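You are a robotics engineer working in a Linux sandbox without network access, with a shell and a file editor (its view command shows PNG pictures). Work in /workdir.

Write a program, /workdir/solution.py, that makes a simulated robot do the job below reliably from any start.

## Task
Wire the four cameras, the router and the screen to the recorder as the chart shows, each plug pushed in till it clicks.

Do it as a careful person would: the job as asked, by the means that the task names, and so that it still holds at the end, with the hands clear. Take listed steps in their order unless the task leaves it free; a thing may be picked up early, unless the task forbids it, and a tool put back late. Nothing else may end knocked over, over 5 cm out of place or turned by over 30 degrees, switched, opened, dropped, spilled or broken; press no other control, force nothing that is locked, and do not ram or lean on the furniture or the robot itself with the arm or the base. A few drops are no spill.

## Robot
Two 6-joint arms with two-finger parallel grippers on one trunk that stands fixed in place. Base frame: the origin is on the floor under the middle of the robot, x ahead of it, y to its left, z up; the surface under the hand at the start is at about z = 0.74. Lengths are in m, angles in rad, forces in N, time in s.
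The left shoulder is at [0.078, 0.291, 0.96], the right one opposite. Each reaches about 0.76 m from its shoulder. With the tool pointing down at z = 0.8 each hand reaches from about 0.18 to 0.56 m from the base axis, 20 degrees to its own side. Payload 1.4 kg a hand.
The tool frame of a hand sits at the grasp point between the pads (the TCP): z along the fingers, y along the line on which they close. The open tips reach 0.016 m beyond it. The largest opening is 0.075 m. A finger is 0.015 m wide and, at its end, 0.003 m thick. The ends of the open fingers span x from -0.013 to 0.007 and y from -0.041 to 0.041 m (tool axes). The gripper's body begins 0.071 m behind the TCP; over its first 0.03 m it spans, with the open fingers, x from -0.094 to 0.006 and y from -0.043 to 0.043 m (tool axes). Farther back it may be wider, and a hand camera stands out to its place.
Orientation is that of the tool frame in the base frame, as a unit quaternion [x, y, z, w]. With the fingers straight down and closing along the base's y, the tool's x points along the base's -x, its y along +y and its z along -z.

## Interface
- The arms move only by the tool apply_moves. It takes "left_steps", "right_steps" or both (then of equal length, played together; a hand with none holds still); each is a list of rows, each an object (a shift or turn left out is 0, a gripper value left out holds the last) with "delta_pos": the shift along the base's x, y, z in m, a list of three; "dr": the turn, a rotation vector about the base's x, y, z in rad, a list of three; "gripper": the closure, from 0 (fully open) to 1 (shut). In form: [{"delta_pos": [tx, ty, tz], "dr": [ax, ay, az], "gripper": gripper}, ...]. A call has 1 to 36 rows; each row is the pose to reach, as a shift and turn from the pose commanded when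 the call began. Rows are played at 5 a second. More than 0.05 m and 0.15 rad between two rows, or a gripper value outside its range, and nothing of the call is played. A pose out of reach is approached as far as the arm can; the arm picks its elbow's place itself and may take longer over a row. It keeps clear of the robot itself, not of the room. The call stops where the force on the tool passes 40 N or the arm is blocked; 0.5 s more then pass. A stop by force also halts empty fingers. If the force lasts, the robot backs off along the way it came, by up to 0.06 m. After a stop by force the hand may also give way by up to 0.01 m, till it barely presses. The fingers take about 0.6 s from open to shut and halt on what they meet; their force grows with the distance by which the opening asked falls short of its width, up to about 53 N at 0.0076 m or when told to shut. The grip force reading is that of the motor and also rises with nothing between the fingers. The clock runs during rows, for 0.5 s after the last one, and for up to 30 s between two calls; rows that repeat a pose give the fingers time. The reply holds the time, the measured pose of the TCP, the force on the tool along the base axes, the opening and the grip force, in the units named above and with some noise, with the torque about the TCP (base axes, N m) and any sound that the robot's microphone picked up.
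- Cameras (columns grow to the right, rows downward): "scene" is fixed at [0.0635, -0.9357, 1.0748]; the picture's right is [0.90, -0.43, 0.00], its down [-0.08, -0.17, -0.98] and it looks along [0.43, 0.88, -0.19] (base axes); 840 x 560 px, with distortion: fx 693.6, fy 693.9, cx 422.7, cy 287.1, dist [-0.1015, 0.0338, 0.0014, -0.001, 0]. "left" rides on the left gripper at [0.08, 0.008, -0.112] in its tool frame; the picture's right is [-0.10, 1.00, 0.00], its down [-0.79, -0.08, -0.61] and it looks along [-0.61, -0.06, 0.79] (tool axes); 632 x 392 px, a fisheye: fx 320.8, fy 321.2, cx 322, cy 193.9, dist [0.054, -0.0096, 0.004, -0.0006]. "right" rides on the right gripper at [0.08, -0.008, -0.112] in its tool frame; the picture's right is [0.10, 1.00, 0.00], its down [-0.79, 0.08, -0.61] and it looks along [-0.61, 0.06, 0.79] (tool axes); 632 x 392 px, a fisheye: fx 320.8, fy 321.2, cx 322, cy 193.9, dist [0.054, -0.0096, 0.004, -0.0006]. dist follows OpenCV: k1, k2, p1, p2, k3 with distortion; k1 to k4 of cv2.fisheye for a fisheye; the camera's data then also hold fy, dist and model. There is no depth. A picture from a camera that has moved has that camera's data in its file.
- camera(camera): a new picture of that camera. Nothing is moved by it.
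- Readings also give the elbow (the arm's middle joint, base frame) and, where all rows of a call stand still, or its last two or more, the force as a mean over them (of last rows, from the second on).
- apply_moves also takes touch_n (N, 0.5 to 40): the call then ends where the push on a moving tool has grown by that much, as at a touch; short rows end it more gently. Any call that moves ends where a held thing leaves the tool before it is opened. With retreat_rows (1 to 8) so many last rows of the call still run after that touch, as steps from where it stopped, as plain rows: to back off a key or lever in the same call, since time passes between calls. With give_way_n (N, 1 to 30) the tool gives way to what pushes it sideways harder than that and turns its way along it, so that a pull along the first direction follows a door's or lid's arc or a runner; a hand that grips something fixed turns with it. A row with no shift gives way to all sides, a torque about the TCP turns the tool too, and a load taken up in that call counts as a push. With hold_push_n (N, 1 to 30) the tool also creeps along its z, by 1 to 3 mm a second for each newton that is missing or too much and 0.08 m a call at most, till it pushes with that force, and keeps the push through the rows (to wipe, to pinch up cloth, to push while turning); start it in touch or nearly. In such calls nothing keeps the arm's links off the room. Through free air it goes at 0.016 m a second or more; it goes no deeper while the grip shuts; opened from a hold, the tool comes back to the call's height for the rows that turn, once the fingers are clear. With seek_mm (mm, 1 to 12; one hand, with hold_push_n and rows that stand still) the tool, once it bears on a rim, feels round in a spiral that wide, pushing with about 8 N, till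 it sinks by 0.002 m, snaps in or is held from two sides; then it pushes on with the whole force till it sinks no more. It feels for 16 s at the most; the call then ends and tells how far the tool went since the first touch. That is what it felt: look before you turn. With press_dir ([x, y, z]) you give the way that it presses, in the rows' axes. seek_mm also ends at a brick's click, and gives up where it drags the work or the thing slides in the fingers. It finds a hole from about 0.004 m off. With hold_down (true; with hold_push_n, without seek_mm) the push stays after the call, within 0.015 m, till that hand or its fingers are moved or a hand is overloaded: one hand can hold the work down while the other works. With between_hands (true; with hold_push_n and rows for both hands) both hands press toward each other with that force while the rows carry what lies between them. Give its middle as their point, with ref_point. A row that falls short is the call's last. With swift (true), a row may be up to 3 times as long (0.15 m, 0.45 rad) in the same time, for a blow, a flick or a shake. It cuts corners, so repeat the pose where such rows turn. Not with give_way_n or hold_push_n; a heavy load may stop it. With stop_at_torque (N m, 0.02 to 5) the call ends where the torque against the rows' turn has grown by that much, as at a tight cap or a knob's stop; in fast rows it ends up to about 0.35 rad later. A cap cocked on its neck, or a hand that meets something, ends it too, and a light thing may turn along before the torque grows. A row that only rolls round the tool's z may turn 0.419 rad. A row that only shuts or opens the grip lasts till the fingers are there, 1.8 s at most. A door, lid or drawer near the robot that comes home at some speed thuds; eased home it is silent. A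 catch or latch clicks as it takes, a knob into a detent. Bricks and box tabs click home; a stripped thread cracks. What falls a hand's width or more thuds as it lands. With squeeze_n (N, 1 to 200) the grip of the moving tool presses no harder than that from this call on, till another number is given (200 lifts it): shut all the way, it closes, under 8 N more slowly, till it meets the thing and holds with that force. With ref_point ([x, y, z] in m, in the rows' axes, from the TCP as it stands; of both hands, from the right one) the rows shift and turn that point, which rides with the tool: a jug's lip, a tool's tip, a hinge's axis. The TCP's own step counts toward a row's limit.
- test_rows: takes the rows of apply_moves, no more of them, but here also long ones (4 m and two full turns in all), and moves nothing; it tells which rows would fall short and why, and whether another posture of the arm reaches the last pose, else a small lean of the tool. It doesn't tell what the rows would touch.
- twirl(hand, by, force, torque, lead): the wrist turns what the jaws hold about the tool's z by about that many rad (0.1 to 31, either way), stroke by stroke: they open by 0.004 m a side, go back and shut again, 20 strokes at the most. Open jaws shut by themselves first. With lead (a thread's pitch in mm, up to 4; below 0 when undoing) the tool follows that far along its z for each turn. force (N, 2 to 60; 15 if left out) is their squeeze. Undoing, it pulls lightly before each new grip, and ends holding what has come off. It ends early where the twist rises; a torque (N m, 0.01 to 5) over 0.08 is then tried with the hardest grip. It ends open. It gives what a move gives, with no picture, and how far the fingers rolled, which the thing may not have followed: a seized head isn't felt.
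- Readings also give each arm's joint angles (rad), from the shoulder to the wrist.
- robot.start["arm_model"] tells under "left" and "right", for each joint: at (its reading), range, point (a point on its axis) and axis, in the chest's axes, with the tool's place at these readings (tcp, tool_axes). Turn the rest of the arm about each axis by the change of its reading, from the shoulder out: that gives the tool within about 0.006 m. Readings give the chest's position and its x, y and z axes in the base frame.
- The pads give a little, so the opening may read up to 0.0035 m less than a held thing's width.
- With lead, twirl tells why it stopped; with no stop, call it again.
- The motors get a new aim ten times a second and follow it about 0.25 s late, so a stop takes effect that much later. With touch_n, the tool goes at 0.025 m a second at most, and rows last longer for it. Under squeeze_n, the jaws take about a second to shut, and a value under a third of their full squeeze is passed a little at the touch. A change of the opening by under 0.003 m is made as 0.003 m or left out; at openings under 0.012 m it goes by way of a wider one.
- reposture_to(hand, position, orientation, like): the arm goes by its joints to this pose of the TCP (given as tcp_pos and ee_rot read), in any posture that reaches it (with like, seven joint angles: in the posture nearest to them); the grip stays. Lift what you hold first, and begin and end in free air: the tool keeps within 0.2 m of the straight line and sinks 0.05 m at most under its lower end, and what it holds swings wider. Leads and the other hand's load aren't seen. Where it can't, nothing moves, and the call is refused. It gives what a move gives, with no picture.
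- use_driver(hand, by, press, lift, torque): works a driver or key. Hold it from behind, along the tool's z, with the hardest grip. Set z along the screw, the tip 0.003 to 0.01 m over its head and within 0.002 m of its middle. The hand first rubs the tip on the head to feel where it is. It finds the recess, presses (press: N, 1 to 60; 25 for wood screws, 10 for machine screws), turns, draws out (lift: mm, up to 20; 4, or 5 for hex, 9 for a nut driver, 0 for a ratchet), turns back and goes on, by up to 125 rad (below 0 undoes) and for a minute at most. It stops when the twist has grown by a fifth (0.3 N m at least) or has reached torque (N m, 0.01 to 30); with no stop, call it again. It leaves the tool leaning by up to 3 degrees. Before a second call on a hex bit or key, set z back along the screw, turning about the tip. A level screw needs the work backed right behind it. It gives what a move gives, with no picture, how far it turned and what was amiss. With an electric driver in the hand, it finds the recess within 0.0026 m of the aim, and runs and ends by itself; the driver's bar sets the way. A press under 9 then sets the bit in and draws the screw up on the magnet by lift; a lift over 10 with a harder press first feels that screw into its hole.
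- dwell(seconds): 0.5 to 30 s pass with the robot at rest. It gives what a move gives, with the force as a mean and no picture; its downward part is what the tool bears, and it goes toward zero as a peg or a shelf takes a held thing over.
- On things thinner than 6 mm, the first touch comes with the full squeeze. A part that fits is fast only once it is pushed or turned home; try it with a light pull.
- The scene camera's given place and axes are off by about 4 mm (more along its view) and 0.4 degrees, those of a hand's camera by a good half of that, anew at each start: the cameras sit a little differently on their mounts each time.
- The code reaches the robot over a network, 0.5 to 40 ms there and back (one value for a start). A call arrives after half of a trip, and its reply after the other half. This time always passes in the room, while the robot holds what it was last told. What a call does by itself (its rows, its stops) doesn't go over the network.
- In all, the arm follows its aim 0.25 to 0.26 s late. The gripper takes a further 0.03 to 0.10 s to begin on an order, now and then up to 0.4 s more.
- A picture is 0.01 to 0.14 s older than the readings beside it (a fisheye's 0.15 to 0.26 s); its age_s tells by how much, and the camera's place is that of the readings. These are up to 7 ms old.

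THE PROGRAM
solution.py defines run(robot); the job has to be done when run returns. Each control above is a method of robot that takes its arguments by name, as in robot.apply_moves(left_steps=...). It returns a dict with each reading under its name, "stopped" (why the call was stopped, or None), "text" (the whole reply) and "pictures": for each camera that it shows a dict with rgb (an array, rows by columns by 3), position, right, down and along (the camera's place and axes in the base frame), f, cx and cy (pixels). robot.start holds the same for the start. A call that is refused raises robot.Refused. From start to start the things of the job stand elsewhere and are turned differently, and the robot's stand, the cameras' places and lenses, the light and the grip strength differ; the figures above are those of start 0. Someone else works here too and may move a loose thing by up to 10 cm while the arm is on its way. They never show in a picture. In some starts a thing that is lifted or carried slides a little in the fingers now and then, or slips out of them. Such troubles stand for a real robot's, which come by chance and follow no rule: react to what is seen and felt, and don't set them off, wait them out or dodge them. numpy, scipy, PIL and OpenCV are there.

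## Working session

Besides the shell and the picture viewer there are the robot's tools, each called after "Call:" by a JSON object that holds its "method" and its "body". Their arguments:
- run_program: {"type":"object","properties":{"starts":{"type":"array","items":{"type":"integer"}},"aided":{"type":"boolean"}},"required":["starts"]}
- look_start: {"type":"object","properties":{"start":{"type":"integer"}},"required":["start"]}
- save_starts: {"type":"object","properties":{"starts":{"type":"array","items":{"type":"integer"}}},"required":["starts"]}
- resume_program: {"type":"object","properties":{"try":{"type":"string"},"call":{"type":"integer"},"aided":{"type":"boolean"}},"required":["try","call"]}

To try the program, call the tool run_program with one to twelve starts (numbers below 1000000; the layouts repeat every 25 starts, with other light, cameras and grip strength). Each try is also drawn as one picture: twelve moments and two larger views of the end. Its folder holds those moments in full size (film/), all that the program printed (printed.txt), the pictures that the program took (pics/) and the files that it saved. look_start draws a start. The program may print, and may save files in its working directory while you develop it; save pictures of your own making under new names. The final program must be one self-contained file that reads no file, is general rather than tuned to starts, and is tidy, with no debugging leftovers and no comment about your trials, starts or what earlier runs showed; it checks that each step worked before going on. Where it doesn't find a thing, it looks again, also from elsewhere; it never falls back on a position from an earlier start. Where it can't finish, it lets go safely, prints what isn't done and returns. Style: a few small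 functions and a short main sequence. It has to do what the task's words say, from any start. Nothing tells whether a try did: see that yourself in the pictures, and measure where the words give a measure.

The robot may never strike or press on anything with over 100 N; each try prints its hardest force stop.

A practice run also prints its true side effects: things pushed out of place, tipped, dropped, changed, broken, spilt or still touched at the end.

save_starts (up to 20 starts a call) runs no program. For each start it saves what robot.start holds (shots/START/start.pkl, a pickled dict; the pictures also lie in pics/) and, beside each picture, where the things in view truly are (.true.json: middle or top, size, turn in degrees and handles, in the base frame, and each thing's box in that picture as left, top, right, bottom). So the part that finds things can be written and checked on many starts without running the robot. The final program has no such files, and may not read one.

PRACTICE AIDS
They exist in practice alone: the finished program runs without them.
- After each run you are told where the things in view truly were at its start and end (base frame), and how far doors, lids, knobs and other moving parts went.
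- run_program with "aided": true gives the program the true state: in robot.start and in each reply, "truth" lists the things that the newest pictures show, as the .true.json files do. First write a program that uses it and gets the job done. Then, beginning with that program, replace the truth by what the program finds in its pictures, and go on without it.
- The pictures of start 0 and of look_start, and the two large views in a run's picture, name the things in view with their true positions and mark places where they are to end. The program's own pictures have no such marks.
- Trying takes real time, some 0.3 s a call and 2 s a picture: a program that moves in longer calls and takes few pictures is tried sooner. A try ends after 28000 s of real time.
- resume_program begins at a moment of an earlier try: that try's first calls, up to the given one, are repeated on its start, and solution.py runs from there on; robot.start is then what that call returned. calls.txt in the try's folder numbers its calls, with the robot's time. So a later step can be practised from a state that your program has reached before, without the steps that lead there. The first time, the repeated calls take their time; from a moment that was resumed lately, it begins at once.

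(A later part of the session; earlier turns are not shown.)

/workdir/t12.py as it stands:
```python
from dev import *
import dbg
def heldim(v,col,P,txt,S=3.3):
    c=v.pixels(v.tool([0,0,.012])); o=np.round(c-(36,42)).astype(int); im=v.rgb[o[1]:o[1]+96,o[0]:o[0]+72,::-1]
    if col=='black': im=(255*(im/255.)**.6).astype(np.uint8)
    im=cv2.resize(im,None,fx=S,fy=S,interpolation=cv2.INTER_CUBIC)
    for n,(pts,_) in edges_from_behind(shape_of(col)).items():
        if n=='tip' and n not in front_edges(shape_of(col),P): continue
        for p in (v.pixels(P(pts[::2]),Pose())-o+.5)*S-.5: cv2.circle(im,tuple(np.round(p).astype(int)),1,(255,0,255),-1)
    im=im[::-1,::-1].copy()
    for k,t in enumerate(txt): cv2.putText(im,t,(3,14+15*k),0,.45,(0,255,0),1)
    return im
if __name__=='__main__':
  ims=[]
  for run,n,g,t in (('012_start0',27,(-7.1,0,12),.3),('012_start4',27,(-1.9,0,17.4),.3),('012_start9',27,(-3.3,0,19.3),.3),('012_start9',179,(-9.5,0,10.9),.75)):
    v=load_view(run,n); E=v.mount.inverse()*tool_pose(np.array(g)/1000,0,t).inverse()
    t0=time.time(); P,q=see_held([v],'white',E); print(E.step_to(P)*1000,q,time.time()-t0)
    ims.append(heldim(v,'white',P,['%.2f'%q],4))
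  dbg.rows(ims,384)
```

```bash
cd /workdir && cat src/40_plugs.py src/45_held.py
```

```text
# ---------------------------------------------------------------- plugs in pictures

@dataclass(frozen=True)
class Shape:
    """A plug about the middle of its body: x toward the nose, y across its wide face."""
    half: tuple          # half length, width and height of the body
    corner: float        # radius of the body's edges
    boot: tuple          # length of the conical boot, its radius at the body and at the cord
    nose: float          # length of the metal nose
    nose_top: float      # half its height


NETWORK_PLUG = Shape((.014, .008, .0065), .002, (.012, .0051, .003), .013, .004)
SCREEN_PLUG = Shape((.014, .010, .0065), .002, (.012, .0051, .003), .010, .0023)
LYING_Z = .0065  # height of the middle of a plug that lies flat


def shape_of(colour):
    return SCREEN_PLUG if colour == "black" else NETWORK_PLUG


def outline(shape, eye):
    """Points on a plug's outline as seen from eye, their outward normals, and which lie on the boot."""
    core = np.array(shape.half) - shape.corner
    points, normals = [], []
    for along, (i, j) in enumerate([(1, 2), (0, 2), (0, 1)]):
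        for a, b in product((-1, 1), repeat=2):
            if (a * eye[i] > core[i]) != (b * eye[j] > core[j]):
                edge = np.zeros((int(core[along] / .0006) + 1, 3))
                edge[:, along], edge[:, i], edge[:, j] = np.linspace(-1, 1, len(edge)), a, b
                normal = unit(np.cross(np.eye(3)[along], edge[0] * core - eye))
                normal *= np.sign(normal @ (edge[0] * core))
                points.append(edge * core + shape.corner * normal)
                normals.append(np.tile(normal, (len(edge), 1)))
    body = sum(map(len, points))
    share = np.linspace(.1, .95, 10)[:, None]
    spine = (-shape.half[0] - share * shape.boot[0]) * (1, 0, 0)
    for side in (-1, 1):
        normal = side * unit(np.cross((1, 0, 0), eye))
        points.append(spine + (shape.boot[1] + share * (shape.boot[2] - shape.boot[1])) * normal)
        normals.append(np.tile(normal, (len(share), 1)))
    points, normals = np.vstack(points), np.vstack(normals)
    boot = np.arange(len(points)) >= body
    beside_body = ((points - eye) @ normals[:body].T).max(axis=1) > shape.corner + .001
    shown = ~boot | beside_body
    return points[shown], normals[shown], boot[shown]


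def before_stem(eye, points):
    """Which of these points are seen against the plug's own boot or nose."""
    stem = np.array([(-.0165, .0045), (-.02, .004), (-.024, .0035), (.0185, .006), (.0215, .006)])
    offsets = np.cross(unit(points - eye)[:, None], stem[:, :1] * (1, 0, 0) - eye)
    return (np.linalg.norm(offsets, axis=2) < stem[:, 1]).any(axis=1)


def wood_colour(view):
    """The colour of the bare table in this view."""
    spots = [(x, y, 0) for x in np.arange(-.3, -.02, .01) for y in np.arange(-.45, .45, .01)]
    pixels = view.pixels(spots)
    colours = sample(view.smooth, pixels)[sample(view.clear, pixels) > .5]
    return np.median(colours, axis=0) if len(colours) > 20 else np.array([190., 160, 120])


def paleness(r, g, b):
    """How far each pixel is on the way from the yellowish wood around it (0) to grey (1)."""
    pale = (b - g) / .3
    wood = ((abs(pale) < .45) & (abs(r - g) < .15) & (g > -.8)).astype(np.float32)
    around = [cv2.blur(cv2.blur(layer, (41, 41)), (41, 41)) for layer in (pale * wood, wood)]
    return pale - around[0] / (around[1] + .02)


def likeness(view, colour):
    """For each pixel, from 0 to 1, how much it looks like a lead of this colour."""
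    if colour not in view.likenesses:
        wood = np.log(wood_colour(view) + 10).astype(np.float32)
        r, g, b = np.moveaxis(view.shades - wood, 2, 0)
        tint = wood[0] - wood[2]
        margins = {"blue": lambda: [(b - r - tint - .35) / .3, (b - g - .6 * tint - .1) / .2],
                   "green": lambda: [(g - r - .4 * tint - .2) / .25, (g - b + .6 * tint - .2) / .2],
                   "red": lambda: [(r - g - .5) / .3],
                   "yellow": lambda: [(g - b - .38) / .3, 1.8 - abs(r - g - .05) / .2, (g + 1) / .3],
                   "white": lambda: [(paleness(r, g, b) - .28) / .25, (b + .4) / .2, (r + .7) / .2, (.3 - r + g) / .1],
                   "black": lambda: [(-r - .9) / .4, (-g - .8) / .4, (-b - .55) / .4, 2 - abs(r - g + .3 * tint) / .2]}
        view.likenesses[colour] = np.clip(.5 + np.min(margins[colour](), axis=0), 0, 1).astype(np.float32)
    return view.likenesses[colour]


def find_edges(view, colour, pose, reach):
    """For points on the plug's expected outline, the nearby edges in the picture."""
    points, normals, _ = outline(shape_of(colour), pose.inverse()(view.pose.p))
    at = view.pixels(pose(points))
    out = unit(view.pixels(pose(points + 1e-4 * normals)) - at)
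    offsets = np.arange(-reach - 2, reach + 2.1, .5)
    line = at[:, None] + offsets[:, None] * out[:, None]
    colours, like = sample(view.smooth, line), sample(likeness(view, colour), line)
    contrast = np.linalg.norm(colours[:, 6:-2] - colours[:, 2:-6], axis=2)
    drop = np.clip(like[:, :-8] - like[:, 8:], 0, 1)
    rows = np.arange(len(points))
    best = np.clip((contrast * np.minimum(drop, .4)).argmax(axis=1), 1, contrast.shape[1] - 2)
    before, peak, after = (contrast[rows, best + k] for k in (-1, 0, 1))
    found = at + (offsets[best + 4] + .5 * np.clip(peak_offset(before, peak, after), -1, 1))[:, None] * out
    shown = sample(view.clear, at) > .5
    good = shown & (drop[rows, best] > .25) & (peak > 8) & (peak >= np.maximum(before, after))
    return points[good], found[good], out[good], shown.sum()


def fit_plug(views, colour, about, spread, reaches):
    """Fit the plug's outline to the views, near the pose about with this spread in its own axes.

    Returns its pose and the share of the outline that was found.
    """
    step, prior = np.zeros(6), np.diag(np.array(spread) ** -2.)
    for reach in reaches:
        edges = [(view, *find_edges(view, colour, about.nudged(step), reach)) for view in views]

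        def misfit(s):
            trial = about.nudged(s)
            return np.concatenate([((view.pixels(trial(points)) - found) * out).sum(axis=1)
                                   for view, points, found, out, _ in edges])

        if len(misfit(step)) < 8:
            return about, 0.
        step, _ = robust_fit(lambda s: misfit(s) / (.2 + .15 * reach), step, prior, 4)
    return about.nudged(step), (abs(misfit(step)) < 1).sum() / sum(edge[-1] for edge in edges)


def nose_contrast(view, shape, pose, shifts):
    """From 0 to 1, how much the metal nose, whatever it mirrors, stands out from what is beside it."""
    spine = np.array([(shape.half[0] + share * shape.nose, 0, .002) for share in (.55, .7, .85)])
    aside = .0105 * unit(np.cross((1, 0, 0), pose.inverse()(view.pose.p)))
    metal, *beside = (sample(view.shades, view.pixels(pose(spine + k * aside)) + shifts[:, None]) for k in (0, -1, 1))
    step = np.linalg.norm(beside - metal, axis=3).min(axis=0)
    return (step ** 2 / (step ** 2 + .02)).mean(axis=1)


def outline_contrast(view, colour, pose, shifts):
    """How well the colour fills the plug's outline, and no more, for each shift of it in the picture."""
    shape, eye = shape_of(colour), pose.inverse()(view.pose.p)
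    points, normals, boot = outline(shape, eye)
    cord = [(-shape.half[0] - back, 0, 0) for back in (.004, .009, .014, .017, .02, .023)]
    ahead = [(shape.half[0] + front, 0, 0) for front in (.018, .021, .024)]
    inner, outer, behind, before = (sample(likeness(view, colour), view.pixels(pose(p)) + shifts[:, None])
                                    for p in (points - .0015 * normals, points + .002 * normals, cord, ahead))
    fill = inner - np.where(before_stem(eye, points + .002 * normals) & ~boot, .15, .9) * outer
    return .55 * fill[:, ~boot].mean(axis=1) + .18 * fill[:, boot].sum(axis=1) / max(boot.sum(), 1) \
        + .17 * behind.mean(axis=1) - .12 * before.mean(axis=1) + .12 * nose_contrast(view, shape, pose, shifts)


@dataclass
class Sighting:
    pose: Pose
    quality: float
    view: View


def best_fills(view, colour, spot, yaws, steps):
    """For a plug that lies near this spot, and for each yaw: how well it can fit, and where."""
    scale = np.linalg.norm(spot - view.pose.p) / view.focal[0]
    shifts = np.array(list(product(steps / scale, repeat=2)))
    scores = np.array([outline_contrast(view, colour, level(spot, yaw), shifts) for yaw in yaws])
    return scores.max(axis=1), view.at_height(view.pixels(spot) + shifts[scores.argmax(axis=1)], LYING_Z)


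def sight(view, colour, spot, yaw):
    """Fit a plug that lies about so."""
    yaws = yaw + np.linspace(-.16, .16, 5)
    scores, places = best_fills(view, colour, spot, yaws, np.linspace(-.004, .004, 9))
    guess = level(places[scores.argmax()], yaws[scores.argmax()])
    pose, found = fit_plug([view], colour, guess, (.005, .005, .0003, .05, .02, .2), (3, 2))
    return Sighting(pose, (found + outline_contrast(view, colour, pose, np.zeros((1, 2)))[0]) / 2, view)


def spot_plugs(view, colour, near=None):
    """Loose plugs of this colour that the view shows on the table, the clearest first."""
    mask = (likeness(view, colour) * view.clear > .5).astype(np.uint8)
    thickness = cv2.distanceTransform(np.pad(cv2.medianBlur(mask, 3), 1), cv2.DIST_L2, 5)[1:-1, 1:-1]
    rows, columns = np.nonzero((thickness > 2.9) & (thickness >= cv2.dilate(thickness, np.ones((7, 7)))))
    spots = view.at_height(np.c_[columns, rows], LYING_Z)
    scale = np.linalg.norm(spots - view.pose.p, axis=1) / view.focal[0]
    radius = thickness[rows, columns] * scale
    likely = (radius > .0042) & (radius < .015) & (spots[:, 0] < -.005) & (spots[:, 0] > -.4) & (scale < .0015)
    if near is not None:
        likely &= np.linalg.norm(spots - near, axis=1) < .035
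    yaws = np.linspace(-np.pi, np.pi, 24, endpoint=False)
    tried, sightings = [], []
    for spot in spots[likely][np.argsort(-radius[likely])]:
        if len(tried) > 11 or any(np.linalg.norm(spot - other) < .012 for other in tried):
            continue
        tried.append(spot)
        scores, places = best_fills(view, colour, spot, yaws, np.linspace(-.009, .009, 11))
        for i in (scores.argmax(), max((scores.argmax() + np.arange(11, 14)) % 24, key=lambda i: scores[i])):
            if scores[i] > max(.45, scores.max() - .15):
                sightings.append(sight(view, colour, places[i], yaws[i]))
    return distinct([s for s in sightings if s.quality > .55 and s.pose.p[0] < -.005])


def distinct(sightings):
    kept = []
    for sighting in sorted(sightings, key=lambda s: -s.quality):
        if all(np.linalg.norm(sighting.pose.p - other.pose.p) > .014 for other in kept):
            kept.append(sighting)
    return kept


# ---------------------------------------------------------------- a plug between the fingers
# Poses in this part are in the frame of the hand's own camera, where a held plug stands still.

REAR_EDGES = ["top", "bottom", "left", "right", "boot"]


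@lru_cache(None)
def edges_from_behind(shape):
    """The edges of a held plug that its own hand's camera sees: for each, points and their normals."""
    x, y, z = shape.half
    across, up = np.linspace(-y + .0025, y - .0025, 14), np.linspace(-z + .002, z - .002, 10)
    along = np.linspace(-x + .004, x - .002, 12)
    rim = np.array([(0, np.sin(a), np.cos(a)) for a in np.linspace(-1.6, 1.6, 14)])
    edges = dict(top=([(-x + .0014, a, z - .0001) for a in across], (0, 0, 1)),
                 bottom=([(-x + .0008, a, -z + .0003) for a in 1.15 * across if abs(a) > .004], (0, 0, -1)),
                 left=([(-x + .002, y, a) for a in up], (0, 1, 0)),
                 right=([(-x + .002, -y, a) for a in up], (0, -1, 0)),
                 boot=(rim * shape.boot[1] - (x, 0, 0), rim),
                 left_flank=([(a, y, z - .002) for a in along], (0, 1, 0)),
                 right_flank=([(a, -y, z - .002) for a in along], (0, -1, 0)),
                 front=([(x - .0014, a, z - .0001) for a in across], (0, 0, 1)),
                 tip=([(x + shape.nose, .8 * a, shape.nose_top) for a in across], (0, 0, 1)))
    return {name: (np.array(points), np.broadcast_to(normals, np.shape(points)))
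            for name, (points, normals) in edges.items()}


def edge_pixels(view, plug, edge):
    """Where an edge lies in the picture, and the way out across it."""
    at = view.pixels(plug(edge[0]), Pose())
    return at, unit(view.pixels(plug(edge[0] + 1e-4 * edge[1]), Pose()) - at)


def edge_strength(views, plug, edge, shifts):
    """From 0 to 1, how plainly all views show one even edge there, for each shift of it in the picture."""
    at, out = edge_pixels(views[0], plug, edge)
    at = at + shifts[:, None]
    steps = np.array([sample(view.shades, at + out) - sample(view.shades, at - out) for view in views])
    steps = np.linalg.norm(np.median(steps, axis=2), axis=2)
    strengths = steps / (steps + .2)
    return (strengths.mean(axis=0) + strengths.min(axis=0)) / 2


def colour_share(views, colour, pixels, shifts):
    return np.mean([sample(likeness(view, colour), pixels + shifts[:, None]) for view in views], axis=(0, 2))


def colour_drop(views, colour, plug, edge, shifts):
    """How much more of the colour lies just inside an edge than just outside it."""
    at, out = edge_pixels(views[0], plug, edge)
    return colour_share(views, colour, at - 3 * out, shifts) - colour_share(views, colour, at + 3 * out, shifts)


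def rear_fits(views, colour, plug, reach):
    """For shifts of a held plug up the picture: the best move, that move in pixels and how well the rear fits."""
    shape = shape_of(colour)
    edges, rear = edges_from_behind(shape), plug((-shape.half[0], 0, 0))
    ups, asides = np.arange(-reach, reach, .0003), np.arange(-.0036, .0037, .0004)
    moves = np.array(list(product(ups, asides))) @ [unit(np.cross(rear, plug.R[:, 1])), plug.R[:, 1]]
    shifts = views[0].pixels(rear + moves, Pose()) - views[0].pixels(rear, Pose())
    face = [(-shape.half[0], a * (shape.half[1] - .002), b) for a in (-1, 1) for b in np.linspace(-.0045, .0045, 5)]
    score = .7 * np.mean([edge_strength(views, plug, edges[name], shifts) for name in REAR_EDGES], axis=0) \
        + .15 * colour_share(views, colour, views[0].pixels(plug(face), Pose()), shifts) \
        + .15 * colour_drop(views, colour, plug, edges["bottom"], shifts)
    best = score.reshape(len(ups), -1).argmax(axis=1) + len(asides) * np.arange(len(ups))
    return moves[best], shifts[best], score[best]


def front_edges(shape, plug):
    """The body's front edge and, where it stands out beyond that, the end of the nose."""
    eye = plug.inverse().p
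    slope = (eye[2] - shape.half[2]) / (shape.half[0] - eye[0])
    return ["front", "tip"] if shape.nose * slope - shape.half[2] + shape.nose_top > .0012 else ["front"]


def front_fits(views, colour, plug, shifts):
    edges = edges_from_behind(shape_of(colour))
    strengths = [edge_strength(views, plug, edges[name], shifts) for name in front_edges(shape_of(colour), plug)]
    return .85 * np.mean(strengths, axis=0) + .15 * colour_drop(views, colour, plug, edges["front"], shifts)


def tipped(plug, shape, pitch, yaw=0.):
    """A plug turned nose down, and to the left, about its rear face."""
    rear = Pose((-shape.half[0], 0, 0))
    return plug * rear * Pose(R=turn([0, pitch, yaw])) * rear.inverse()


def refine_held(views, colour, plug, names, spread):
    """Fit these edges of a held plug finely; spread is its freedom in its own axes."""
    offsets = np.arange(-1.5, 1.6, .25)
    found = []
    for view, name in product(views, names):
        edge = edges_from_behind(shape_of(colour))[name]
        at, out = edge_pixels(view, plug, edge)
        line = sample(view.smooth, at[:, None] + np.arange(-2, 2.1, .25)[:, None] * out[:, None])
        steps = np.linalg.norm(line[:, 4:] - line[:, :-4], axis=2)
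        best = steps.argmax(axis=1)
        good = (best > 0) & (best < len(offsets) - 1) & (steps.max(axis=1) > 6)
        found.append(np.c_[edge[0], at + offsets[best][:, None] * out, out][good])
    points, pixels, out = np.split(np.vstack(found), (3, 5), axis=1)

    def misfit(step):
        return ((views[0].pixels(plug.nudged(step)(points), Pose()) - pixels) * out).sum(axis=1) / .5

    return plug.nudged(robust_fit(misfit, np.zeros(6), np.diag(np.array(spread) ** -2.))[0]) if len(points) else plug


def see_held(views, colour, expected):
    """The pose of a held plug, and from 0 to 1 how plainly the views show it."""
    shape = shape_of(colour)
    moves, shifts, rear = rear_fits(views, colour, expected, .012)
    eye = expected.inverse().p - (-shape.half[0], 0, shape.half[2])
    pitches = np.arange(-.6, max(np.arctan2(eye[2], -eye[0]) - .07, 0), .01)
    front = np.array([front_fits(views, colour, tipped(expected, shape, pitch), shifts) for pitch in pitches])
    score = rear + .6 * front - .035 * np.log1p((pitches[:, None] / .08) ** 2)
    i, j = np.unravel_index(score.argmax(), score.shape)
    plug = tipped(expected, shape, pitches[i]).shifted(*moves[j])
    names = REAR_EDGES + ["left_flank", "right_flank"] + front_edges(shape, plug)
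    return refine_held(views, colour, plug, names, (.0001, .002, .002, .004, .1, .004)), min(rear[j], front[i, j])
```

```bash
cd /workdir && cat tracer.py hooks.py dbg.py dev.py; ls runs/014_start9 runs/014_start9/*/ | head -40
```

```text
"""Development tracing: wraps functions of core, logs, saves overlays and resume states."""
import sys,os,pickle,time,functools,json
from dev import *
import core
LIMIT=float(open('/workdir/tmp/limit').read()); R=[None]; LAST=[None]; CELL=[None]
def log(*a): print(f'[{R[0].n+R[0].n0:4d} {R[0].t:6.1f}]',*a)
def snap(tag,view,items,box=None,scale=1):
    os.makedirs('dbg',exist_ok=True); im=overlay(view,items,scale,box); cv2.putText(im,f'{R[0].n+R[0].n0} {tag}',(3,14),0,.5,(0,255,0),1)
    cv2.imwrite(f'dbg/{R[0].n+R[0].n0:04d}_{tag}.jpg',im,[1,92])
def after(owner,name):
    def deco(g):
        f=getattr(owner,name,None)
        if f is None: return
        @functools.wraps(f)
        def w(*a,**k):
            r=f(*a,**k)
            try: g(r,*a,**k)
            except Exception as e: print('trace error',name,repr(e))
            return r
        setattr(owner,name,w)
    return deco
exec(open('/workdir/hooks.py').read())
def save(cell,i):
    cell.views=[]
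    for a in cell.arms: a.robot=None; a.reply={k:v for k,v in a.reply.items() if k!='pictures'}
    pickle.dump((cell,i),open(f'state_{R[0].moved+R[0].n0}.pkl','wb'))
    for a in cell.arms: a.robot=R[0]
def main(robot,body=None):
    sys.stdout=open('out.txt','w',buffering=1); robot=R[0]=Logged(robot); robot.n0=0; t0=time.time()
    f=core.connect; count=[0]; depth=[0]
    def connect(cell,*a,**k):
        if robot.t>LIMIT: return
        CELL[0]=cell; save(cell,count[0]); log('=====',count[0],a,k,'resume at',robot.moved+robot.n0); count[0]+=1; return f(cell,*a,**k)
    core.connect=connect
    if not {'left','right'}<=set(robot.start.get('pictures',{})):
        p=open('/workdir/tmp/resume').read().split(); cell,i=pickle.load(open(p[0],'rb')); robot.n0=int(p[0].split('_')[-1][:-4]); count[0]=i
        for a in cell.arms: a.robot=robot; a.read(robot.start)
        if body: body(cell)
        else:
            for step in core.STEPS[i:i+int(p[1]) if len(p)>1 else None]: core.connect(cell,*step)
    else: core.run(robot)
    log('END real %.0f cpu %.0f'%(time.time()-t0,time.process_time()),'missing',set(SOCKET_Y)-CELL[0].filled if CELL[0] else '?')
@after(core.Arm,'look')
def _(v,arm):
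    LAST[0]=v; os.makedirs('views',exist_ok=True)
    pickle.dump(dict(side=arm.side,pose=(v.pose.p,v.pose.R),mount=(v.mount.p,v.mount.R),opening=v.opening,marks=v.marks,focal=v.focal,centre=v.centre,lens=v.lens,png=cv2.imencode('.png',v.rgb)[1]),open(f'views/{R[0].n+R[0].n0:04d}.pkl','wb'))
@after(core,'find_devices')
def _(r,cell,arm): log('devices',arm.side,r,arm.model.state[:9]*1000)
@after(core,'spot_plugs')
def _(r,v,col):
    log('spot',col,'marks',v.marks,[f'{s.pose.p*1000} {np.degrees(s.pose.heading):.0f} q{s.quality:.2f}' for s in r]); snap('spot_'+col,v,[(col,s.pose,'%.2f'%s.quality) for s in r])
@after(core,'best_grasp')
def _(g,cell,s,col,*a): log('grasp',g.arm.side,'grip',g.grip.p*1000,'tilt %.2f'%np.arcsin(g.grip.R[0,2]),'rev',g.grip.R[1,1]<0,'lean',g.lean,'open %.3f'%g.opening,'leeway %.2f room %.3f'%(g.arm.leeway(g.tool(s.pose)),cell.clearance(g.tool(s.pose),g.opening)))
FIT=[None]
@after(core,'fit_plug')
def _(r,views,col,*a,**k):
    FIT[0]=r
    if len(views)>1: log('refined',show(r[0]),'%.2f'%r[1],'marks',views[-1].marks); snap('hover_'+col,views[-1],[(col,r[0],'%.2f'%r[1])],(r[0].p,(200,130)),2)
from t12 import heldim
def gs(g): return f"pad {g(PAD)*1000} tilt {np.arcsin(g.R[0,2]):.2f}"
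@after(core.Held,'__init__')
def _(r,h,*a): log('shut',h.arm.opening,h.arm.squeeze,gs(h.grip),'tipz %.1f'%(1000*h.arm.tool(hand_points(.016))[:,2].min()))
def hsnap(tag,v,col,P,t):
    cv2.imwrite(f'dbg/{R[0].n+R[0].n0:04d}_{tag}_{col}.jpg',heldim(v,col,P,[f'{R[0].n+R[0].n0} {tag}',t]),[1,92])
@after(core,'see_held')
def _(r,vs,col,E):
    d=E.step_to(r[0]); log('measure %.2f'%r[1],d[:3]*1000,np.degrees(d[3:]),gs((vs[0].mount*r[0]).inverse())); hsnap('held',vs[-1],col,r[0],'%.2f'%r[1])
@after(core.Held,'slip')
def _(r,h,v):
    log('   slip',r@h.in_camera.R*1000,'marks',v.marks,'nose',h.arm.tool(h.nose)*1000); hsnap('slip',v,h.colour,h.in_camera.shifted(*r),'')
@after(core.Arm,'push')
def _(r,arm,poses,point,f0,f1): log('   push',f1,'nose',arm.tool(point)*1000,'ang',np.degrees(turn_vector(arm.tool.R@poses[-1].R.T)),arm.reply[arm.side+'_ft_force'])
@after(core.Arm,'read')
def _(r,arm,reply): arm.reply=reply
@after(core,'enter')
def _(r,h,s,o): log('enter',r,o,nose_error(h,s)*1000,h.arm.reply[h.arm.side+'_ft_force'])
@after(core,'press_home')
def _(r,h,s): log('press',r,nose_error(h,s)*1000)
@after(core,'plug_in')
def _(r,cell,h,s):
    log('PLUGGED' if r else 'FAILED',s); P=at_socket(s,h.colour,h.shape.nose); snap('home_'+h.colour,LAST[0],[(h.colour,P,'')],(P.p,(100,100)),3)
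@after(core,'lay_down')
def _(r,cell,h,*a): log('laid',show(h.arm.tool*h.grip.inverse()))
@after(core.Arm,'move')
def _(r,arm,*p,**k):
    if not r: log('move failed',arm.side,show(p[-1]))
@after(core.Arm,'follow')
def _(r,arm,angles,*p,**k):
    e=arm.model.q-angles[-1]
    if abs(e).max()>.03: log('   off',(e*1000).round(),arm.reply[arm.side+'_ft_force'],'tcp',arm.tool.p*1000)
@after(core.Held,'move_on')
def _(r,h,l): log('felt %.1f'%(l*1000))
@after(core,'draw_out')
def _(r,h,s): log('drawn',r,nose_error(h,s)*1000)
import sys,glob,cv2,numpy as np
# dbg.py run first last [pattern] [height]
def rows(files,H=260,W=1700):
    out=[];cur=[];w=0
    for f in files:
        im=cv2.imread(f) if isinstance(f,str) else f; im=cv2.resize(im,(im.shape[1]*H//im.shape[0],H),interpolation=cv2.INTER_AREA if H<im.shape[0] else cv2.INTER_CUBIC)
        if w+im.shape[1]>W and cur: out.append(np.hstack(cur)); cur=[];w=0
        cur.append(im); w+=im.shape[1]
    out.append(np.hstack(cur)); W=max(o.shape[1] for o in out)
    cv2.imwrite('/workdir/tmp/a.png',np.vstack([cv2.copyMakeBorder(o,0,0,0,W-o.shape[1],0) for o in out]))
if __name__=='__main__':
    a=sys.argv; pat=a[4] if len(a)>4 else ''
    fs=[f for f in sorted(glob.glob(f'/workdir/runs/{a[1]}/dbg/*')) if int(a[2])<=int(f.split('/')[-1][:4])<=int(a[3]) and any(p in f.split('/')[-1] for p in pat.split(','))]
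    print(len(fs)); rows(fs[:40],int(a[5]) if len(a)>5 else 260)
import sys,pickle,time,os
import numpy as np,cv2
import core
from core import *
np.set_printoptions(precision=1,suppress=True,linewidth=200)
def show(P): return f"{P.p*1000} ypr{np.degrees(Rotation.from_matrix(P.R).as_euler('ZYX'))}"
def overlay(view,items,scale=1,box=None):
    im=view.rgb[:,:,::-1]; o=np.zeros(2)
    if box is not None:
        c=view.pixels(box[0]); w,h=box[1]; o=np.clip(np.round(c-(w/2,h/2)),0,(632-w,392-h)).astype(int); im=im[o[1]:o[1]+h,o[0]:o[0]+w]
    im=cv2.resize(im,None,fx=scale,fy=scale,interpolation=cv2.INTER_CUBIC); txt=[]
    for col,P,t in items:
        pts,_,_=outline(shape_of(col),P.inverse()(view.pose.p))
        for p in (view.pixels(P(pts))-o+.5)*scale-.5: cv2.circle(im,tuple(np.round(p).astype(int)),0 if scale<3 else 1,(255,0,255),-1)
        p=(view.pixels(P([.014+shape_of(col).nose,0,0]))-o+.5)*scale-.5; cv2.circle(im,tuple(np.round(p).astype(int)),2,(255,255,0),-1); txt.append((p,t))
    im=im[::-1,::-1].copy()
    for p,t in txt: cv2.putText(im,t,(int(im.shape[1]-p[0]),int(im.shape[0]-p[1])),0,.4,(255,0,0))
    return im
def tile(ims,cols,f='/workdir/tmp/a.png'):
    ims=list(ims)
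    while len(ims)%cols: ims.append(ims[0]*0)
    cv2.imwrite(f,np.vstack([np.hstack(ims[i:i+cols]) for i in range(0,len(ims),cols)]))
def extra(r): return {k:v for k,v in r.items() if not k.startswith(('left','right','chest','text','pictures','truth'))}
class Logged:
    """Development wrapper: records every call and reply."""
    def __init__(s,robot):
        s.robot=robot; s.start=robot.start; s.Refused=robot.Refused; s.n=0; s.t=0; s.moved=0; s.n0=0
        s.f=open('calls.pkl','wb'); s.dump(('start',{},robot.start))
    def dump(s,c):
        r=dict(c[2]); r['pictures']={k:{**p,'rgb':None} for k,p in r.get('pictures',{}).items()}
        pickle.dump((c[0],c[1],r),s.f); s.f.flush()
    def __getattr__(s,name):
        def f(**kw):
            r=getattr(s.robot,name)(**kw); s.n+=1; s.dump((name,kw,r)); s.t=r.get('t',s.t)
            if name!='camera': s.moved=s.n
            e={k:v for k,v in extra(r).items() if k not in('t','taken','stops so far') and not k.startswith('stopped in') and v}
            if e: print(f'   [#{s.n+s.n0} t={s.t}]',e)
            return r
        return f
def calls(d):
    out=[]
    with open(d+'/calls.pkl','rb') as f:
        while True:
            try: out.append(pickle.load(f))
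            except EOFError: return out
def load_view(run,n):
    d=pickle.load(open(f'/workdir/runs/{run}/views/{n:04d}.pkl','rb'))
    v=View(dict(rgb=cv2.imdecode(d['png'],1),f=d['focal'][0],fy=d['focal'][1],cx=d['centre'][0],cy=d['centre'][1],dist=d['lens']),Pose(*d['pose']),Pose(*d['mount']),d['opening']); v.marks=d['marks']; v.side=d['side']
    return v
runs/014_start9:
calls.pkl
calls.txt
dbg
film
film.png
out.txt
pics
printed.txt
solution.py
state_120.pkl
state_152.pkl
state_16.pkl
state_186.pkl
state_202.pkl
state_238.pkl
state_310.pkl
state_379.pkl
state_48.pkl
state_85.pkl
views

runs/014_start9/dbg/:
0018_spot_white.jpg
0022_hover_white.jpg
0030_held_white.jpg
0034_held_white.jpg
0036_slip_white.jpg
0038_slip_white.jpg
0040_slip_white.jpg
0042_slip_white.jpg
0044_slip_white.jpg
0049_home_white.jpg
0051_spot_white.jpg
0055_hover_white.jpg
0063_held_white.jpg
0067_held_white.jpg
0069_slip_white.jpg
0071_slip_white.jpg
0073_slip_white.jpg
```

```bash
cd /workdir && cat > lg.sh <<'E'
#!/bin/sh
# lg.sh run : condensed log
grep -v -e '   slip' -e '   push' -e 'spot ' -e 'trace error' -e 'devices' -e refined -e '   off' runs/$1/out.txt | cut -c1-170 | awk '/grasp/{g=$0;next} {if(g){print g; g=""} print}'
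E
chmod +x lg.sh; ./lg.sh 014_start9
```

```text
[  16   36.4] ===== 0 ('white', 'ROUTER') {} resume at 16
[  20   46.0] grasp left grip [-8.3  0.   8.7] tilt 0.76 rev False lean 0.15 open 0.031 leeway 0.92 room 0.008
[  25   55.6] shut 0.0151 56.0 pad [0.7 0.  1.4] tilt 0.76 tipz 2.4
[  30   62.5] measure 0.46 [-0.4 -0.2 -1.4] [ 0.2 -0.9 -0.5] pad [0.9 0.8 4. ] tilt 0.74
[  34   70.4] measure 0.46 [-0.4 -0.2 -1.4] [ 0.1 -0.9 -0.5] pad [0.7 0.8 4. ] tilt 0.74
[  34   70.4] felt 0.2
[  39   79.3] enter True (0, 0.001) [ 2.8 -1.4  0.9] [-4.5, 0.4, 3.1]
   [#45 t=84.2] {'heard': 'snap'}
[  46   85.8] press True [13.5  0.7 -0.9]
[  49   88.8] PLUGGED ROUTER
[  49   88.8] ===== 1 ('white', 'NET') {} resume at 48
[  53   96.7] grasp left grip [-8.3  0.   8.7] tilt 0.76 rev False lean 0 open 0.034 leeway 1.04 room 0.036
[  58  104.8] shut 0.0151 55.2 pad [-0.5  0.   2.4] tilt 0.76 tipz 2.5
[  63  111.3] measure 0.56 [ 0.5 -0.7  1.4] [ 0.1  1.1 -0.4] pad [-1.1  0.9  1.5] tilt 0.78
[  67  119.1] measure 0.56 [ 0.5 -0.7  1.3] [ 0.2  1.4 -0.5] pad [0.3 0.8 1.3] tilt 0.78
[  67  119.1] felt -1.5
[  72  128.0] enter True (0, 0.001) [ 3.2 -0.4  0.3] [-7.4, 1.6, 1.5]
   [#82 t=137.2] {'heard': 'snap'}
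[  83  138.8] press True [15.1  1.7 -0.7]
[  86  142.0] PLUGGED NET
[  86  142.0] ===== 2 ('black', 'MONITOR') {} resume at 85
[  91  154.7] grasp right grip [-8.3  0.   8.7] tilt 0.76 rev False lean 0 open 0.038 leeway 0.83 room 0.011
[  95  162.3] shut 0.019 55.6 pad [-0.5 -0.   0.4] tilt 0.76 tipz -1.3
[ 100  169.1] measure 0.70 [0.3 1.5 0.6] [-0.4  0.8  0.7] pad [-0.6 -1.4 -0.2] tilt 0.77
[ 104  176.7] measure 0.69 [0.3 1.3 0.5] [-0.3  1.2  0.2] pad [ 2.3 -1.1 -0.8] tilt 0.78
[ 104  176.7] felt -3.0
[ 107  182.7] enter True (0, 0.001) [ 1.8 -0.9  0.7] [-8.8, 0.6, 4.4]
   [#117 t=191.7] {'heard': 'snap'}
[ 118  193.2] press True [10.7 -1.8 -0.9]
[ 121  196.5] PLUGGED MONITOR
[ 121  196.5] ===== 3 ('black', 'SCREEN') {} resume at 120
[ 125  204.2] grasp right grip [-8.3  0.   8.7] tilt 0.76 rev False lean 0 open 0.038 leeway 0.92 room 0.045
[ 129  211.5] shut 0.019 56.4 pad [-0.3 -0.   1.2] tilt 0.76 tipz -0.7
[ 134  218.0] measure 0.70 [0.4 1.1 1.3] [-0.2  0.8  0.2] pad [-0.6 -1.1 -0. ] tilt 0.77
[ 138  225.7] measure 0.70 [0.5 1.1 1.3] [-0.1  1.2  0.3] pad [ 1.6 -0.9 -0.5] tilt 0.78
[ 138  225.7] felt -2.3
[ 141  231.8] enter True (0, 0.001) [2.6 0.  0.6] [-10.0, 0.0, 4.1]
   [#149 t=238.1] {'heard': 'snap'}
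[ 150  239.6] press True [10.8 -1.1 -1. ]
[ 153  242.9] PLUGGED SCREEN
[ 153  242.9] ===== 4 ('yellow', '2') {} resume at 152
[ 157  251.6] grasp right grip [-8.3  0.   8.7] tilt 0.76 rev False lean 0 open 0.034 leeway 0.82 room 0.044
[ 161  258.9] shut 0.0151 56.6 pad [-0.4 -0.  -0.3] tilt 0.76 tipz -1.6
[ 166  265.6] measure 0.65 [0.1 1.2 0.3] [-0.3 -0.4  0.5] pad [-0.4 -1.2 -0.6] tilt 0.75
[ 170  273.5] measure 0.65 [0.1 1.2 0.3] [-0.3 -0.2  0.4] pad [ 0.4 -1.2 -0.8] tilt 0.76
[ 170  273.5] felt -0.8
[ 175  282.1] enter True (0, 0.001) [3.7 0.5 0.9] [-7.3, -3.3, 1.7]
   [#183 t=288.2] {'heard': 'snap'}
[ 184  289.8] press True [15.3 -1.7 -0.9]
[ 187  293.0] PLUGGED 2
[ 187  293.0] ===== 5 ('yellow', 'YARD', (-0.21, 0)) {} resume at 186
[ 192  305.2] grasp left grip [-8.3  0.   8.7] tilt 0.76 rev False lean -0.15 open 0.037 leeway 0.08 room 0.099
[ 197  314.5] shut 0.0153 55.8 pad [0.7 0.  4.5] tilt 0.76 tipz 3.5
[ 202  326.6] laid [-196.7   12.5   51.9] ypr[-16.6  -0.1  -0.4]
[ 202  326.6] ===== 6 ('red', '4') {} resume at 202
[ 206  335.1] grasp left grip [-12.3   0.    8.7] tilt 0.76 rev False lean 0 open 0.034 leeway 0.86 room 0.034
[ 211  343.8] shut 0.0151 56.5 pad [-3.8 -0.   2.9] tilt 0.76 tipz 1.6
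[ 216  350.4] measure 0.69 [ 0.4 -0.1  1.1] [ 0.   0.5 -0.2] pad [-4.2  0.1  1.9] tilt 0.77
[ 220  358.5] measure 0.68 [0.5 0.  1.1] [ 0.1  0.7 -0.4] pad [-2.4 -0.1  1.5] tilt 0.77
[ 220  358.5] felt -2.0
[ 227  370.0] enter True (0, 0.001) [2.9 2.  3.7] [-5.8, 1.2, 2.9]
   [#235 t=376.9] {'heard': 'snap'}
[ 236  378.7] press True [14.6  3.  -0.3]
[ 239  382.0] PLUGGED 4
[ 239  382.0] ===== 7 ('red', 'JETTY') {} resume at 238
[ 243  389.5] grasp left grip [-12.3   0.    8.7] tilt 0.76 rev False lean 0 open 0.034 leeway 0.89 room 0.085
[ 248  398.0] shut 0.0151 56.4 pad [-5.5  0.   4.8] tilt 0.76 tipz 4.7
[ 253  404.6] measure 0.69 [0.6 0.1 1.7] [ 0.4 -0.4 -0.6] pad [-6.  -0.1  3. ] tilt 0.75
[ 253  404.6] FAILED JETTY
[ 257  414.4] laid [-149.3   58.    50.9] ypr[ 0.4 -1.4 -1.2]
[ 261  421.4] grasp left grip [-4.3  0.   8.7] tilt 0.76 rev False lean 0 open 0.024 leeway 0.93 room 0.139
[ 266  429.9] shut 0.0153 56.2 pad [ 5.4 -0.   7. ] tilt 0.76 tipz 5.6
[ 271  436.5] measure 0.60 [1.9 0.3 4.5] [-0.2 10.   0. ] pad [ 3.1 -0.4  2.9] tilt 0.94
[ 271  436.5] FAILED JETTY
[ 275  446.5] laid [-198.7   -6.5   54.2] ypr[ 0.2 -1.  -1.6]
[ 280  457.7] grasp right grip [-8.3  0.   8.7] tilt 0.76 rev False lean 0 open 0.037 leeway 0.28 room 0.149
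[ 285  465.9] shut 0.0151 56.3 pad [0.7 0.  1.3] tilt 0.76 tipz 3.6
[ 290  472.4] measure 0.72 [0.8 0.8 1.4] [-0.1  2.6  0.3] pad [-0.1 -0.8 -0. ] tilt 0.81
[ 294  479.6] measure 0.72 [0.8 0.9 1.5] [-0.2  2.5  0.4] pad [-0.5 -0.8  0. ] tilt 0.80
[ 294  479.6] felt 0.3
[ 299  488.1] enter True (0, 0.001) [ 4.3 -1.3  1.1] [-10.3, 1.3, 3.0]
   [#307 t=493.9] {'heard': 'snap'}
[ 308  495.5] press True [14.4 -0.3 -1.4]
[ 311  498.7] PLUGGED JETTY
[ 311  498.7] ===== 8 ('yellow', 'YARD') {} resume at 310
[ 316  510.2] grasp left grip [-8.3  0.   8.7] tilt 0.76 rev False lean 0 open 0.026 leeway 0.20 room 0.128
[ 321  518.4] shut 0.0151 55.8 pad [4.1 0.  7.1] tilt 0.76 tipz 7.8
[ 326  525.0] measure 0.55 [0.5 0.4 0.9] [-0.1  2.  -0.6] pad [ 3.3 -0.4  6.3] tilt 0.79
[ 326  525.0] FAILED YARD
[ 330  534.1] laid [-187.4   84.7   50. ] ypr[-0.6 -0.7 -0.3]
[ 338  544.7] grasp left grip [-12.3   0.    8.7] tilt 0.76 rev False lean 0 open 0.034 leeway 0.77 room 0.100
[ 343  552.9] shut 0.0153 56.3 pad [-3.1  0.   3.6] tilt 0.76 tipz 3.4
yellow lead to YARD: the plug slipped out of the fingers
[ 349  563.4] grasp left grip [-8.3  0.   8.7] tilt 0.76 rev False lean 0 open 0.034 leeway 0.50 room 0.061
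[ 354  572.1] shut 0.0151 56.5 pad [-0.7  0.   2.8] tilt 0.76 tipz 2.9
[ 359  578.6] measure 0.53 [0.5 0.3 1.2] [ 0.   1.8 -0.5] pad [-1.3 -0.3  1.6] tilt 0.79
[ 363  585.6] measure 0.52 [0.4 0.3 1.3] [-0.   1.6 -0.5] pad [-3.1 -0.2  1.9] tilt 0.79
[ 363  585.6] felt 1.9
[ 368  594.1] enter True (0, 0.001) [4.9 1.  0.7] [-9.0, 0.1, 2.9]
   [#376 t=600.0] {'heard': 'snap'}
[ 377  601.5] press True [15.1 -0.4 -0.9]
[ 380  604.8] PLUGGED YARD
[ 380  604.8] ===== 9 ('blue', 'GATE') {} resume at 379
[ 390  621.1] grasp left grip [-12.3   0.    8.7] tilt 0.76 rev False lean 0 open 0.024 leeway 0.81 room 0.044
[ 395  629.3] shut 0.0151 55.6 pad [-3.2  0.   2.2] tilt 0.76 tipz 2.5
[ 400  635.9] measure 0.74 [0.2 0.5 0.4] [ 0.2  1.2 -0.3] pad [-3.4 -0.5  1.8] tilt 0.78
[ 404  644.3] measure 0.73 [0.2 0.4 0.4] [ 0.1  1.1 -0.2] pad [-4.2 -0.4  1.9] tilt 0.78
[ 404  644.3] felt 0.8
[ 409  652.8] enter True (0, 0.001) [ 3.5 -0.4  0.2] [-8.9, 0.0, 3.4]
   [#417 t=658.9] {'heard': 'snap'}
[ 418  660.5] press True [13.3  0.5 -0.8]
[ 421  663.7] PLUGGED GATE
not done: no plug is home in 1
not done: no plug is home in 3
not done: no plug is home in PORCH
[ 422  667.4] END real 1700 cpu 61 missing {'1', '3', 'PORCH'}
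```

```bash
cd /workdir && ./lg.sh 014_start4 | grep -v -e measure
```

```text
[  16   37.0] ===== 0 ('white', 'ROUTER') {} resume at 16
[  20   47.0] grasp left grip [-8.3  0.   8.7] tilt 0.76 rev False lean 0.15 open 0.031 leeway 0.99 room 0.006
[  25   56.1] shut 0.0154 52.6 pad [1.9 0.  4.3] tilt 0.76 tipz 3.3
[  34   71.6] felt -0.4
[  43   86.2] enter True (0, 0.001) [ 4.1 -0.1 -0.4] [-10.0, 3.1, 2.7]
   [#53 t=95.4] {'heard': 'snap'}
[  54   97.0] press True [15.5  0.8 -0.5]
[  57  100.7] PLUGGED ROUTER
[  57  100.7] ===== 1 ('white', 'NET') {} resume at 56
[  61  109.3] grasp left grip [-8.3  0.   8.7] tilt 0.76 rev False lean 0 open 0.036 leeway 0.89 room 0.008
[  65  116.9] shut 0.0152 53.1 pad [0.3 0.  2.2] tilt 0.76 tipz 0.3
[  74  132.2] felt -0.7
[  83  146.7] enter True (0, 0.001) [ 3.3 -1.5  0.3] [-7.3, 2.2, 3.6]
   [#93 t=155.9] {'heard': 'snap'}
[  94  157.4] press True [15.6  0.3 -0.2]
[  97  160.7] PLUGGED NET
[  97  160.7] ===== 2 ('black', 'MONITOR') {} resume at 96
[ 102  173.4] grasp right grip [-8.3  0.   8.7] tilt 0.76 rev False lean 0 open 0.041 leeway 0.79 room 0.003
[ 107  182.8] shut 0.0194 52.9 pad [ 0.3 -0.   3.9] tilt 0.76 tipz 2.3
[ 116  197.4] felt 0.6
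[ 121  206.4] enter True (0, 0.001) [2.4 0.2 0.7] [-9.9, -1.1, 4.9]
   [#129 t=212.7] {'heard': 'snap'}
[ 130  214.2] press True [10.8 -0.6 -0.4]
[ 133  217.5] PLUGGED MONITOR
[ 133  217.5] ===== 3 ('black', 'SCREEN') {} resume at 132
[ 137  224.6] grasp right grip [-8.3  0.   8.7] tilt 0.76 rev False lean 0 open 0.038 leeway 0.64 room 0.026
[ 141  232.2] shut 0.0189 52.8 pad [0.2 0.  0.6] tilt 0.76 tipz 0.4
[ 150  246.1] felt -1.4
[ 153  252.3] enter True (0, 0.001) [ 2.5 -0.7  0.9] [-9.2, -1.1, 5.7]
   [#163 t=261.5] {'heard': 'snap'}
[ 164  263.0] press True [10.1 -0.8 -1.3]
[ 167  266.3] PLUGGED SCREEN
[ 167  266.3] ===== 4 ('yellow', '2') {} resume at 166
[ 171  275.7] grasp right grip [-8.3  0.   8.7] tilt 0.76 rev False lean 0 open 0.034 leeway 0.65 room 0.036
[ 175  282.8] shut 0.0152 52.5 pad [-0.5 -0.   1.7] tilt 0.76 tipz -0.1
[ 184  298.0] felt -1.5
[ 193  312.4] enter True (0, 0.001) [3.7 1.  0.9] [-6.9, -1.0, 2.4]
   [#201 t=318.7] {'heard': 'snap'}
[ 202  320.3] press True [15.4  0.1 -1.2]
[ 205  323.6] PLUGGED 2
[ 205  323.6] ===== 5 ('yellow', 'YARD', (-0.21, 0)) {} resume at 204
[ 209  332.7] grasp right grip [-8.3  0.   8.7] tilt 0.76 rev False lean 0 open 0.034 leeway 0.60 room 0.127
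[ 214  341.4] shut 0.015 52.8 pad [-0.8 -0.   3.5] tilt 0.76 tipz 1.7
[ 219  355.2] laid [-205.1   36.9  198.2] ypr[16.2 14.4  0.5]
[ 219  355.2] ===== 6 ('red', '4') {} resume at 219
[ 221  358.0] grasp left grip [-8.3  0.   8.7] tilt 0.76 rev False lean 0 open 0.034 leeway 0.92 room 0.022
red lead to 4: the plug is not where it was seen
[ 228  378.0] grasp left grip [-8.3  0.   8.7] tilt 0.76 rev False lean 0 open 0.034 leeway 0.95 room 0.038
[ 232  386.5] shut 0.015 53.5 pad [-1.1  0.   0.7] tilt 0.76 tipz -0.2
[ 237  393.1] FAILED 4
[ 241  404.2] laid [-113.2   60.7   46.8] ypr[-0.3 -0.7 -0.4]
[ 243  407.0] grasp right grip [-12.3   0.    8.7] tilt 0.76 rev False lean 0 open 0.037 leeway 0.38 room 0.043
red lead to 4: the plug is not where it was seen
[ 255  420.6] grasp right grip [-5.8  0.  10.5] tilt 0.50 rev False lean 0 open 0.028 leeway 0.20 room 0.029
red lead to 4: the plug is not where it was seen
[ 258  426.3] ===== 7 ('red', 'JETTY') {} resume at 257
[ 286  446.4] grasp left grip [-8.3  0.   8.7] tilt 0.76 rev False lean 0 open 0.034 leeway 0.99 room 0.089
[ 290  453.4] shut 0.0121 52.6 pad [0.6 0.  0.4] tilt 0.76 tipz 0.6
[ 295  460.3] FAILED JETTY
[ 299  474.6] laid [-137.2   45.3   60.3] ypr[  0.2  -0.7 -53. ]
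[ 301  478.6] grasp right grip [-8.3  0.   8.7] tilt 0.76 rev False lean -0.35 open 0.037 leeway 0.06 room 0.078
red lead to JETTY: the plug is not where it was seen
[ 321  495.0] grasp right grip [-8.3  0.   8.7] tilt 0.76 rev False lean 0 open 0.034 leeway 0.33 room 0.027
red lead to JETTY: the plug is not where it was seen
[ 341  511.5] grasp right grip [-8.3  0.   8.7] tilt 0.76 rev False lean 0 open 0.036 leeway 0.21 room 0.023
red lead to JETTY: the plug is not where it was seen
[ 344  516.6] ===== 8 ('yellow', 'YARD') {} resume at 343
[ 349  525.4] grasp left grip [-8.3  0.   8.7] tilt 0.76 rev False lean 0 open 0.026 leeway 0.21 room 0.118
[ 354  532.9] shut 0.0 40.6 pad [-5.1  0.  90.2] tilt 0.76 tipz 90.8
yellow lead to YARD: the fingers did not close on the plug alone
[ 362  546.4] grasp left grip [-8.3  0.   8.7] tilt 0.76 rev False lean 0 open 0.026 leeway 0.21 room 0.112
[ 367  558.0] shut 0.0 41.1 pad [-2.3  0.  51.6] tilt 0.76 tipz 51.4
yellow lead to YARD: the fingers did not close on the plug alone
[ 375  569.9] grasp left grip [-8.3  0.   8.7] tilt 0.76 rev False lean 0 open 0.030 leeway 0.20 room 0.118
[ 380  578.5] shut 0.0 40.6 pad [-0.8  0.  24.4] tilt 0.76 tipz 23.9
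yellow lead to YARD: the fingers did not close on the plug alone
[ 388  591.0] grasp left grip [-8.3  0.   8.7] tilt 0.76 rev False lean 0 open 0.036 leeway 0.19 room 0.118
[ 393  600.6] shut 0.0 40.9 pad [-4.8  0.  13. ] tilt 0.76 tipz 11.9
yellow lead to YARD: the fingers did not close on the plug alone
[ 395  603.8] ===== 9 ('blue', 'GATE') {} resume at 395
[ 405  620.7] grasp left grip [-8.3  0.   8.7] tilt 0.76 rev False lean 0 open 0.024 leeway 0.64 room 0.089
[ 410  629.4] shut 0.0152 53.0 pad [3.  0.  4.1] tilt 0.76 tipz 2.9
[ 419  644.9] felt -2.1
[ 426  656.3] enter True (0, 0.001) [ 4.5 -0.7  0.6] [-10.9, -0.4, 4.3]
   [#434 t=662.4] {'heard': 'snap'}
[ 435  663.9] press True [14.6 -0.3 -0.8]
[ 438  667.6] PLUGGED GATE
not done: no plug is home in 1
not done: no plug is home in 3
not done: no plug is home in 4
not done: no plug is home in JETTY
not done: no plug is home in PORCH
not done: no plug is home in YARD
[ 439  671.3] END real 1416 cpu 70 missing {'3', '1', 'JETTY', '4', 'YARD', 'PORCH'}
```

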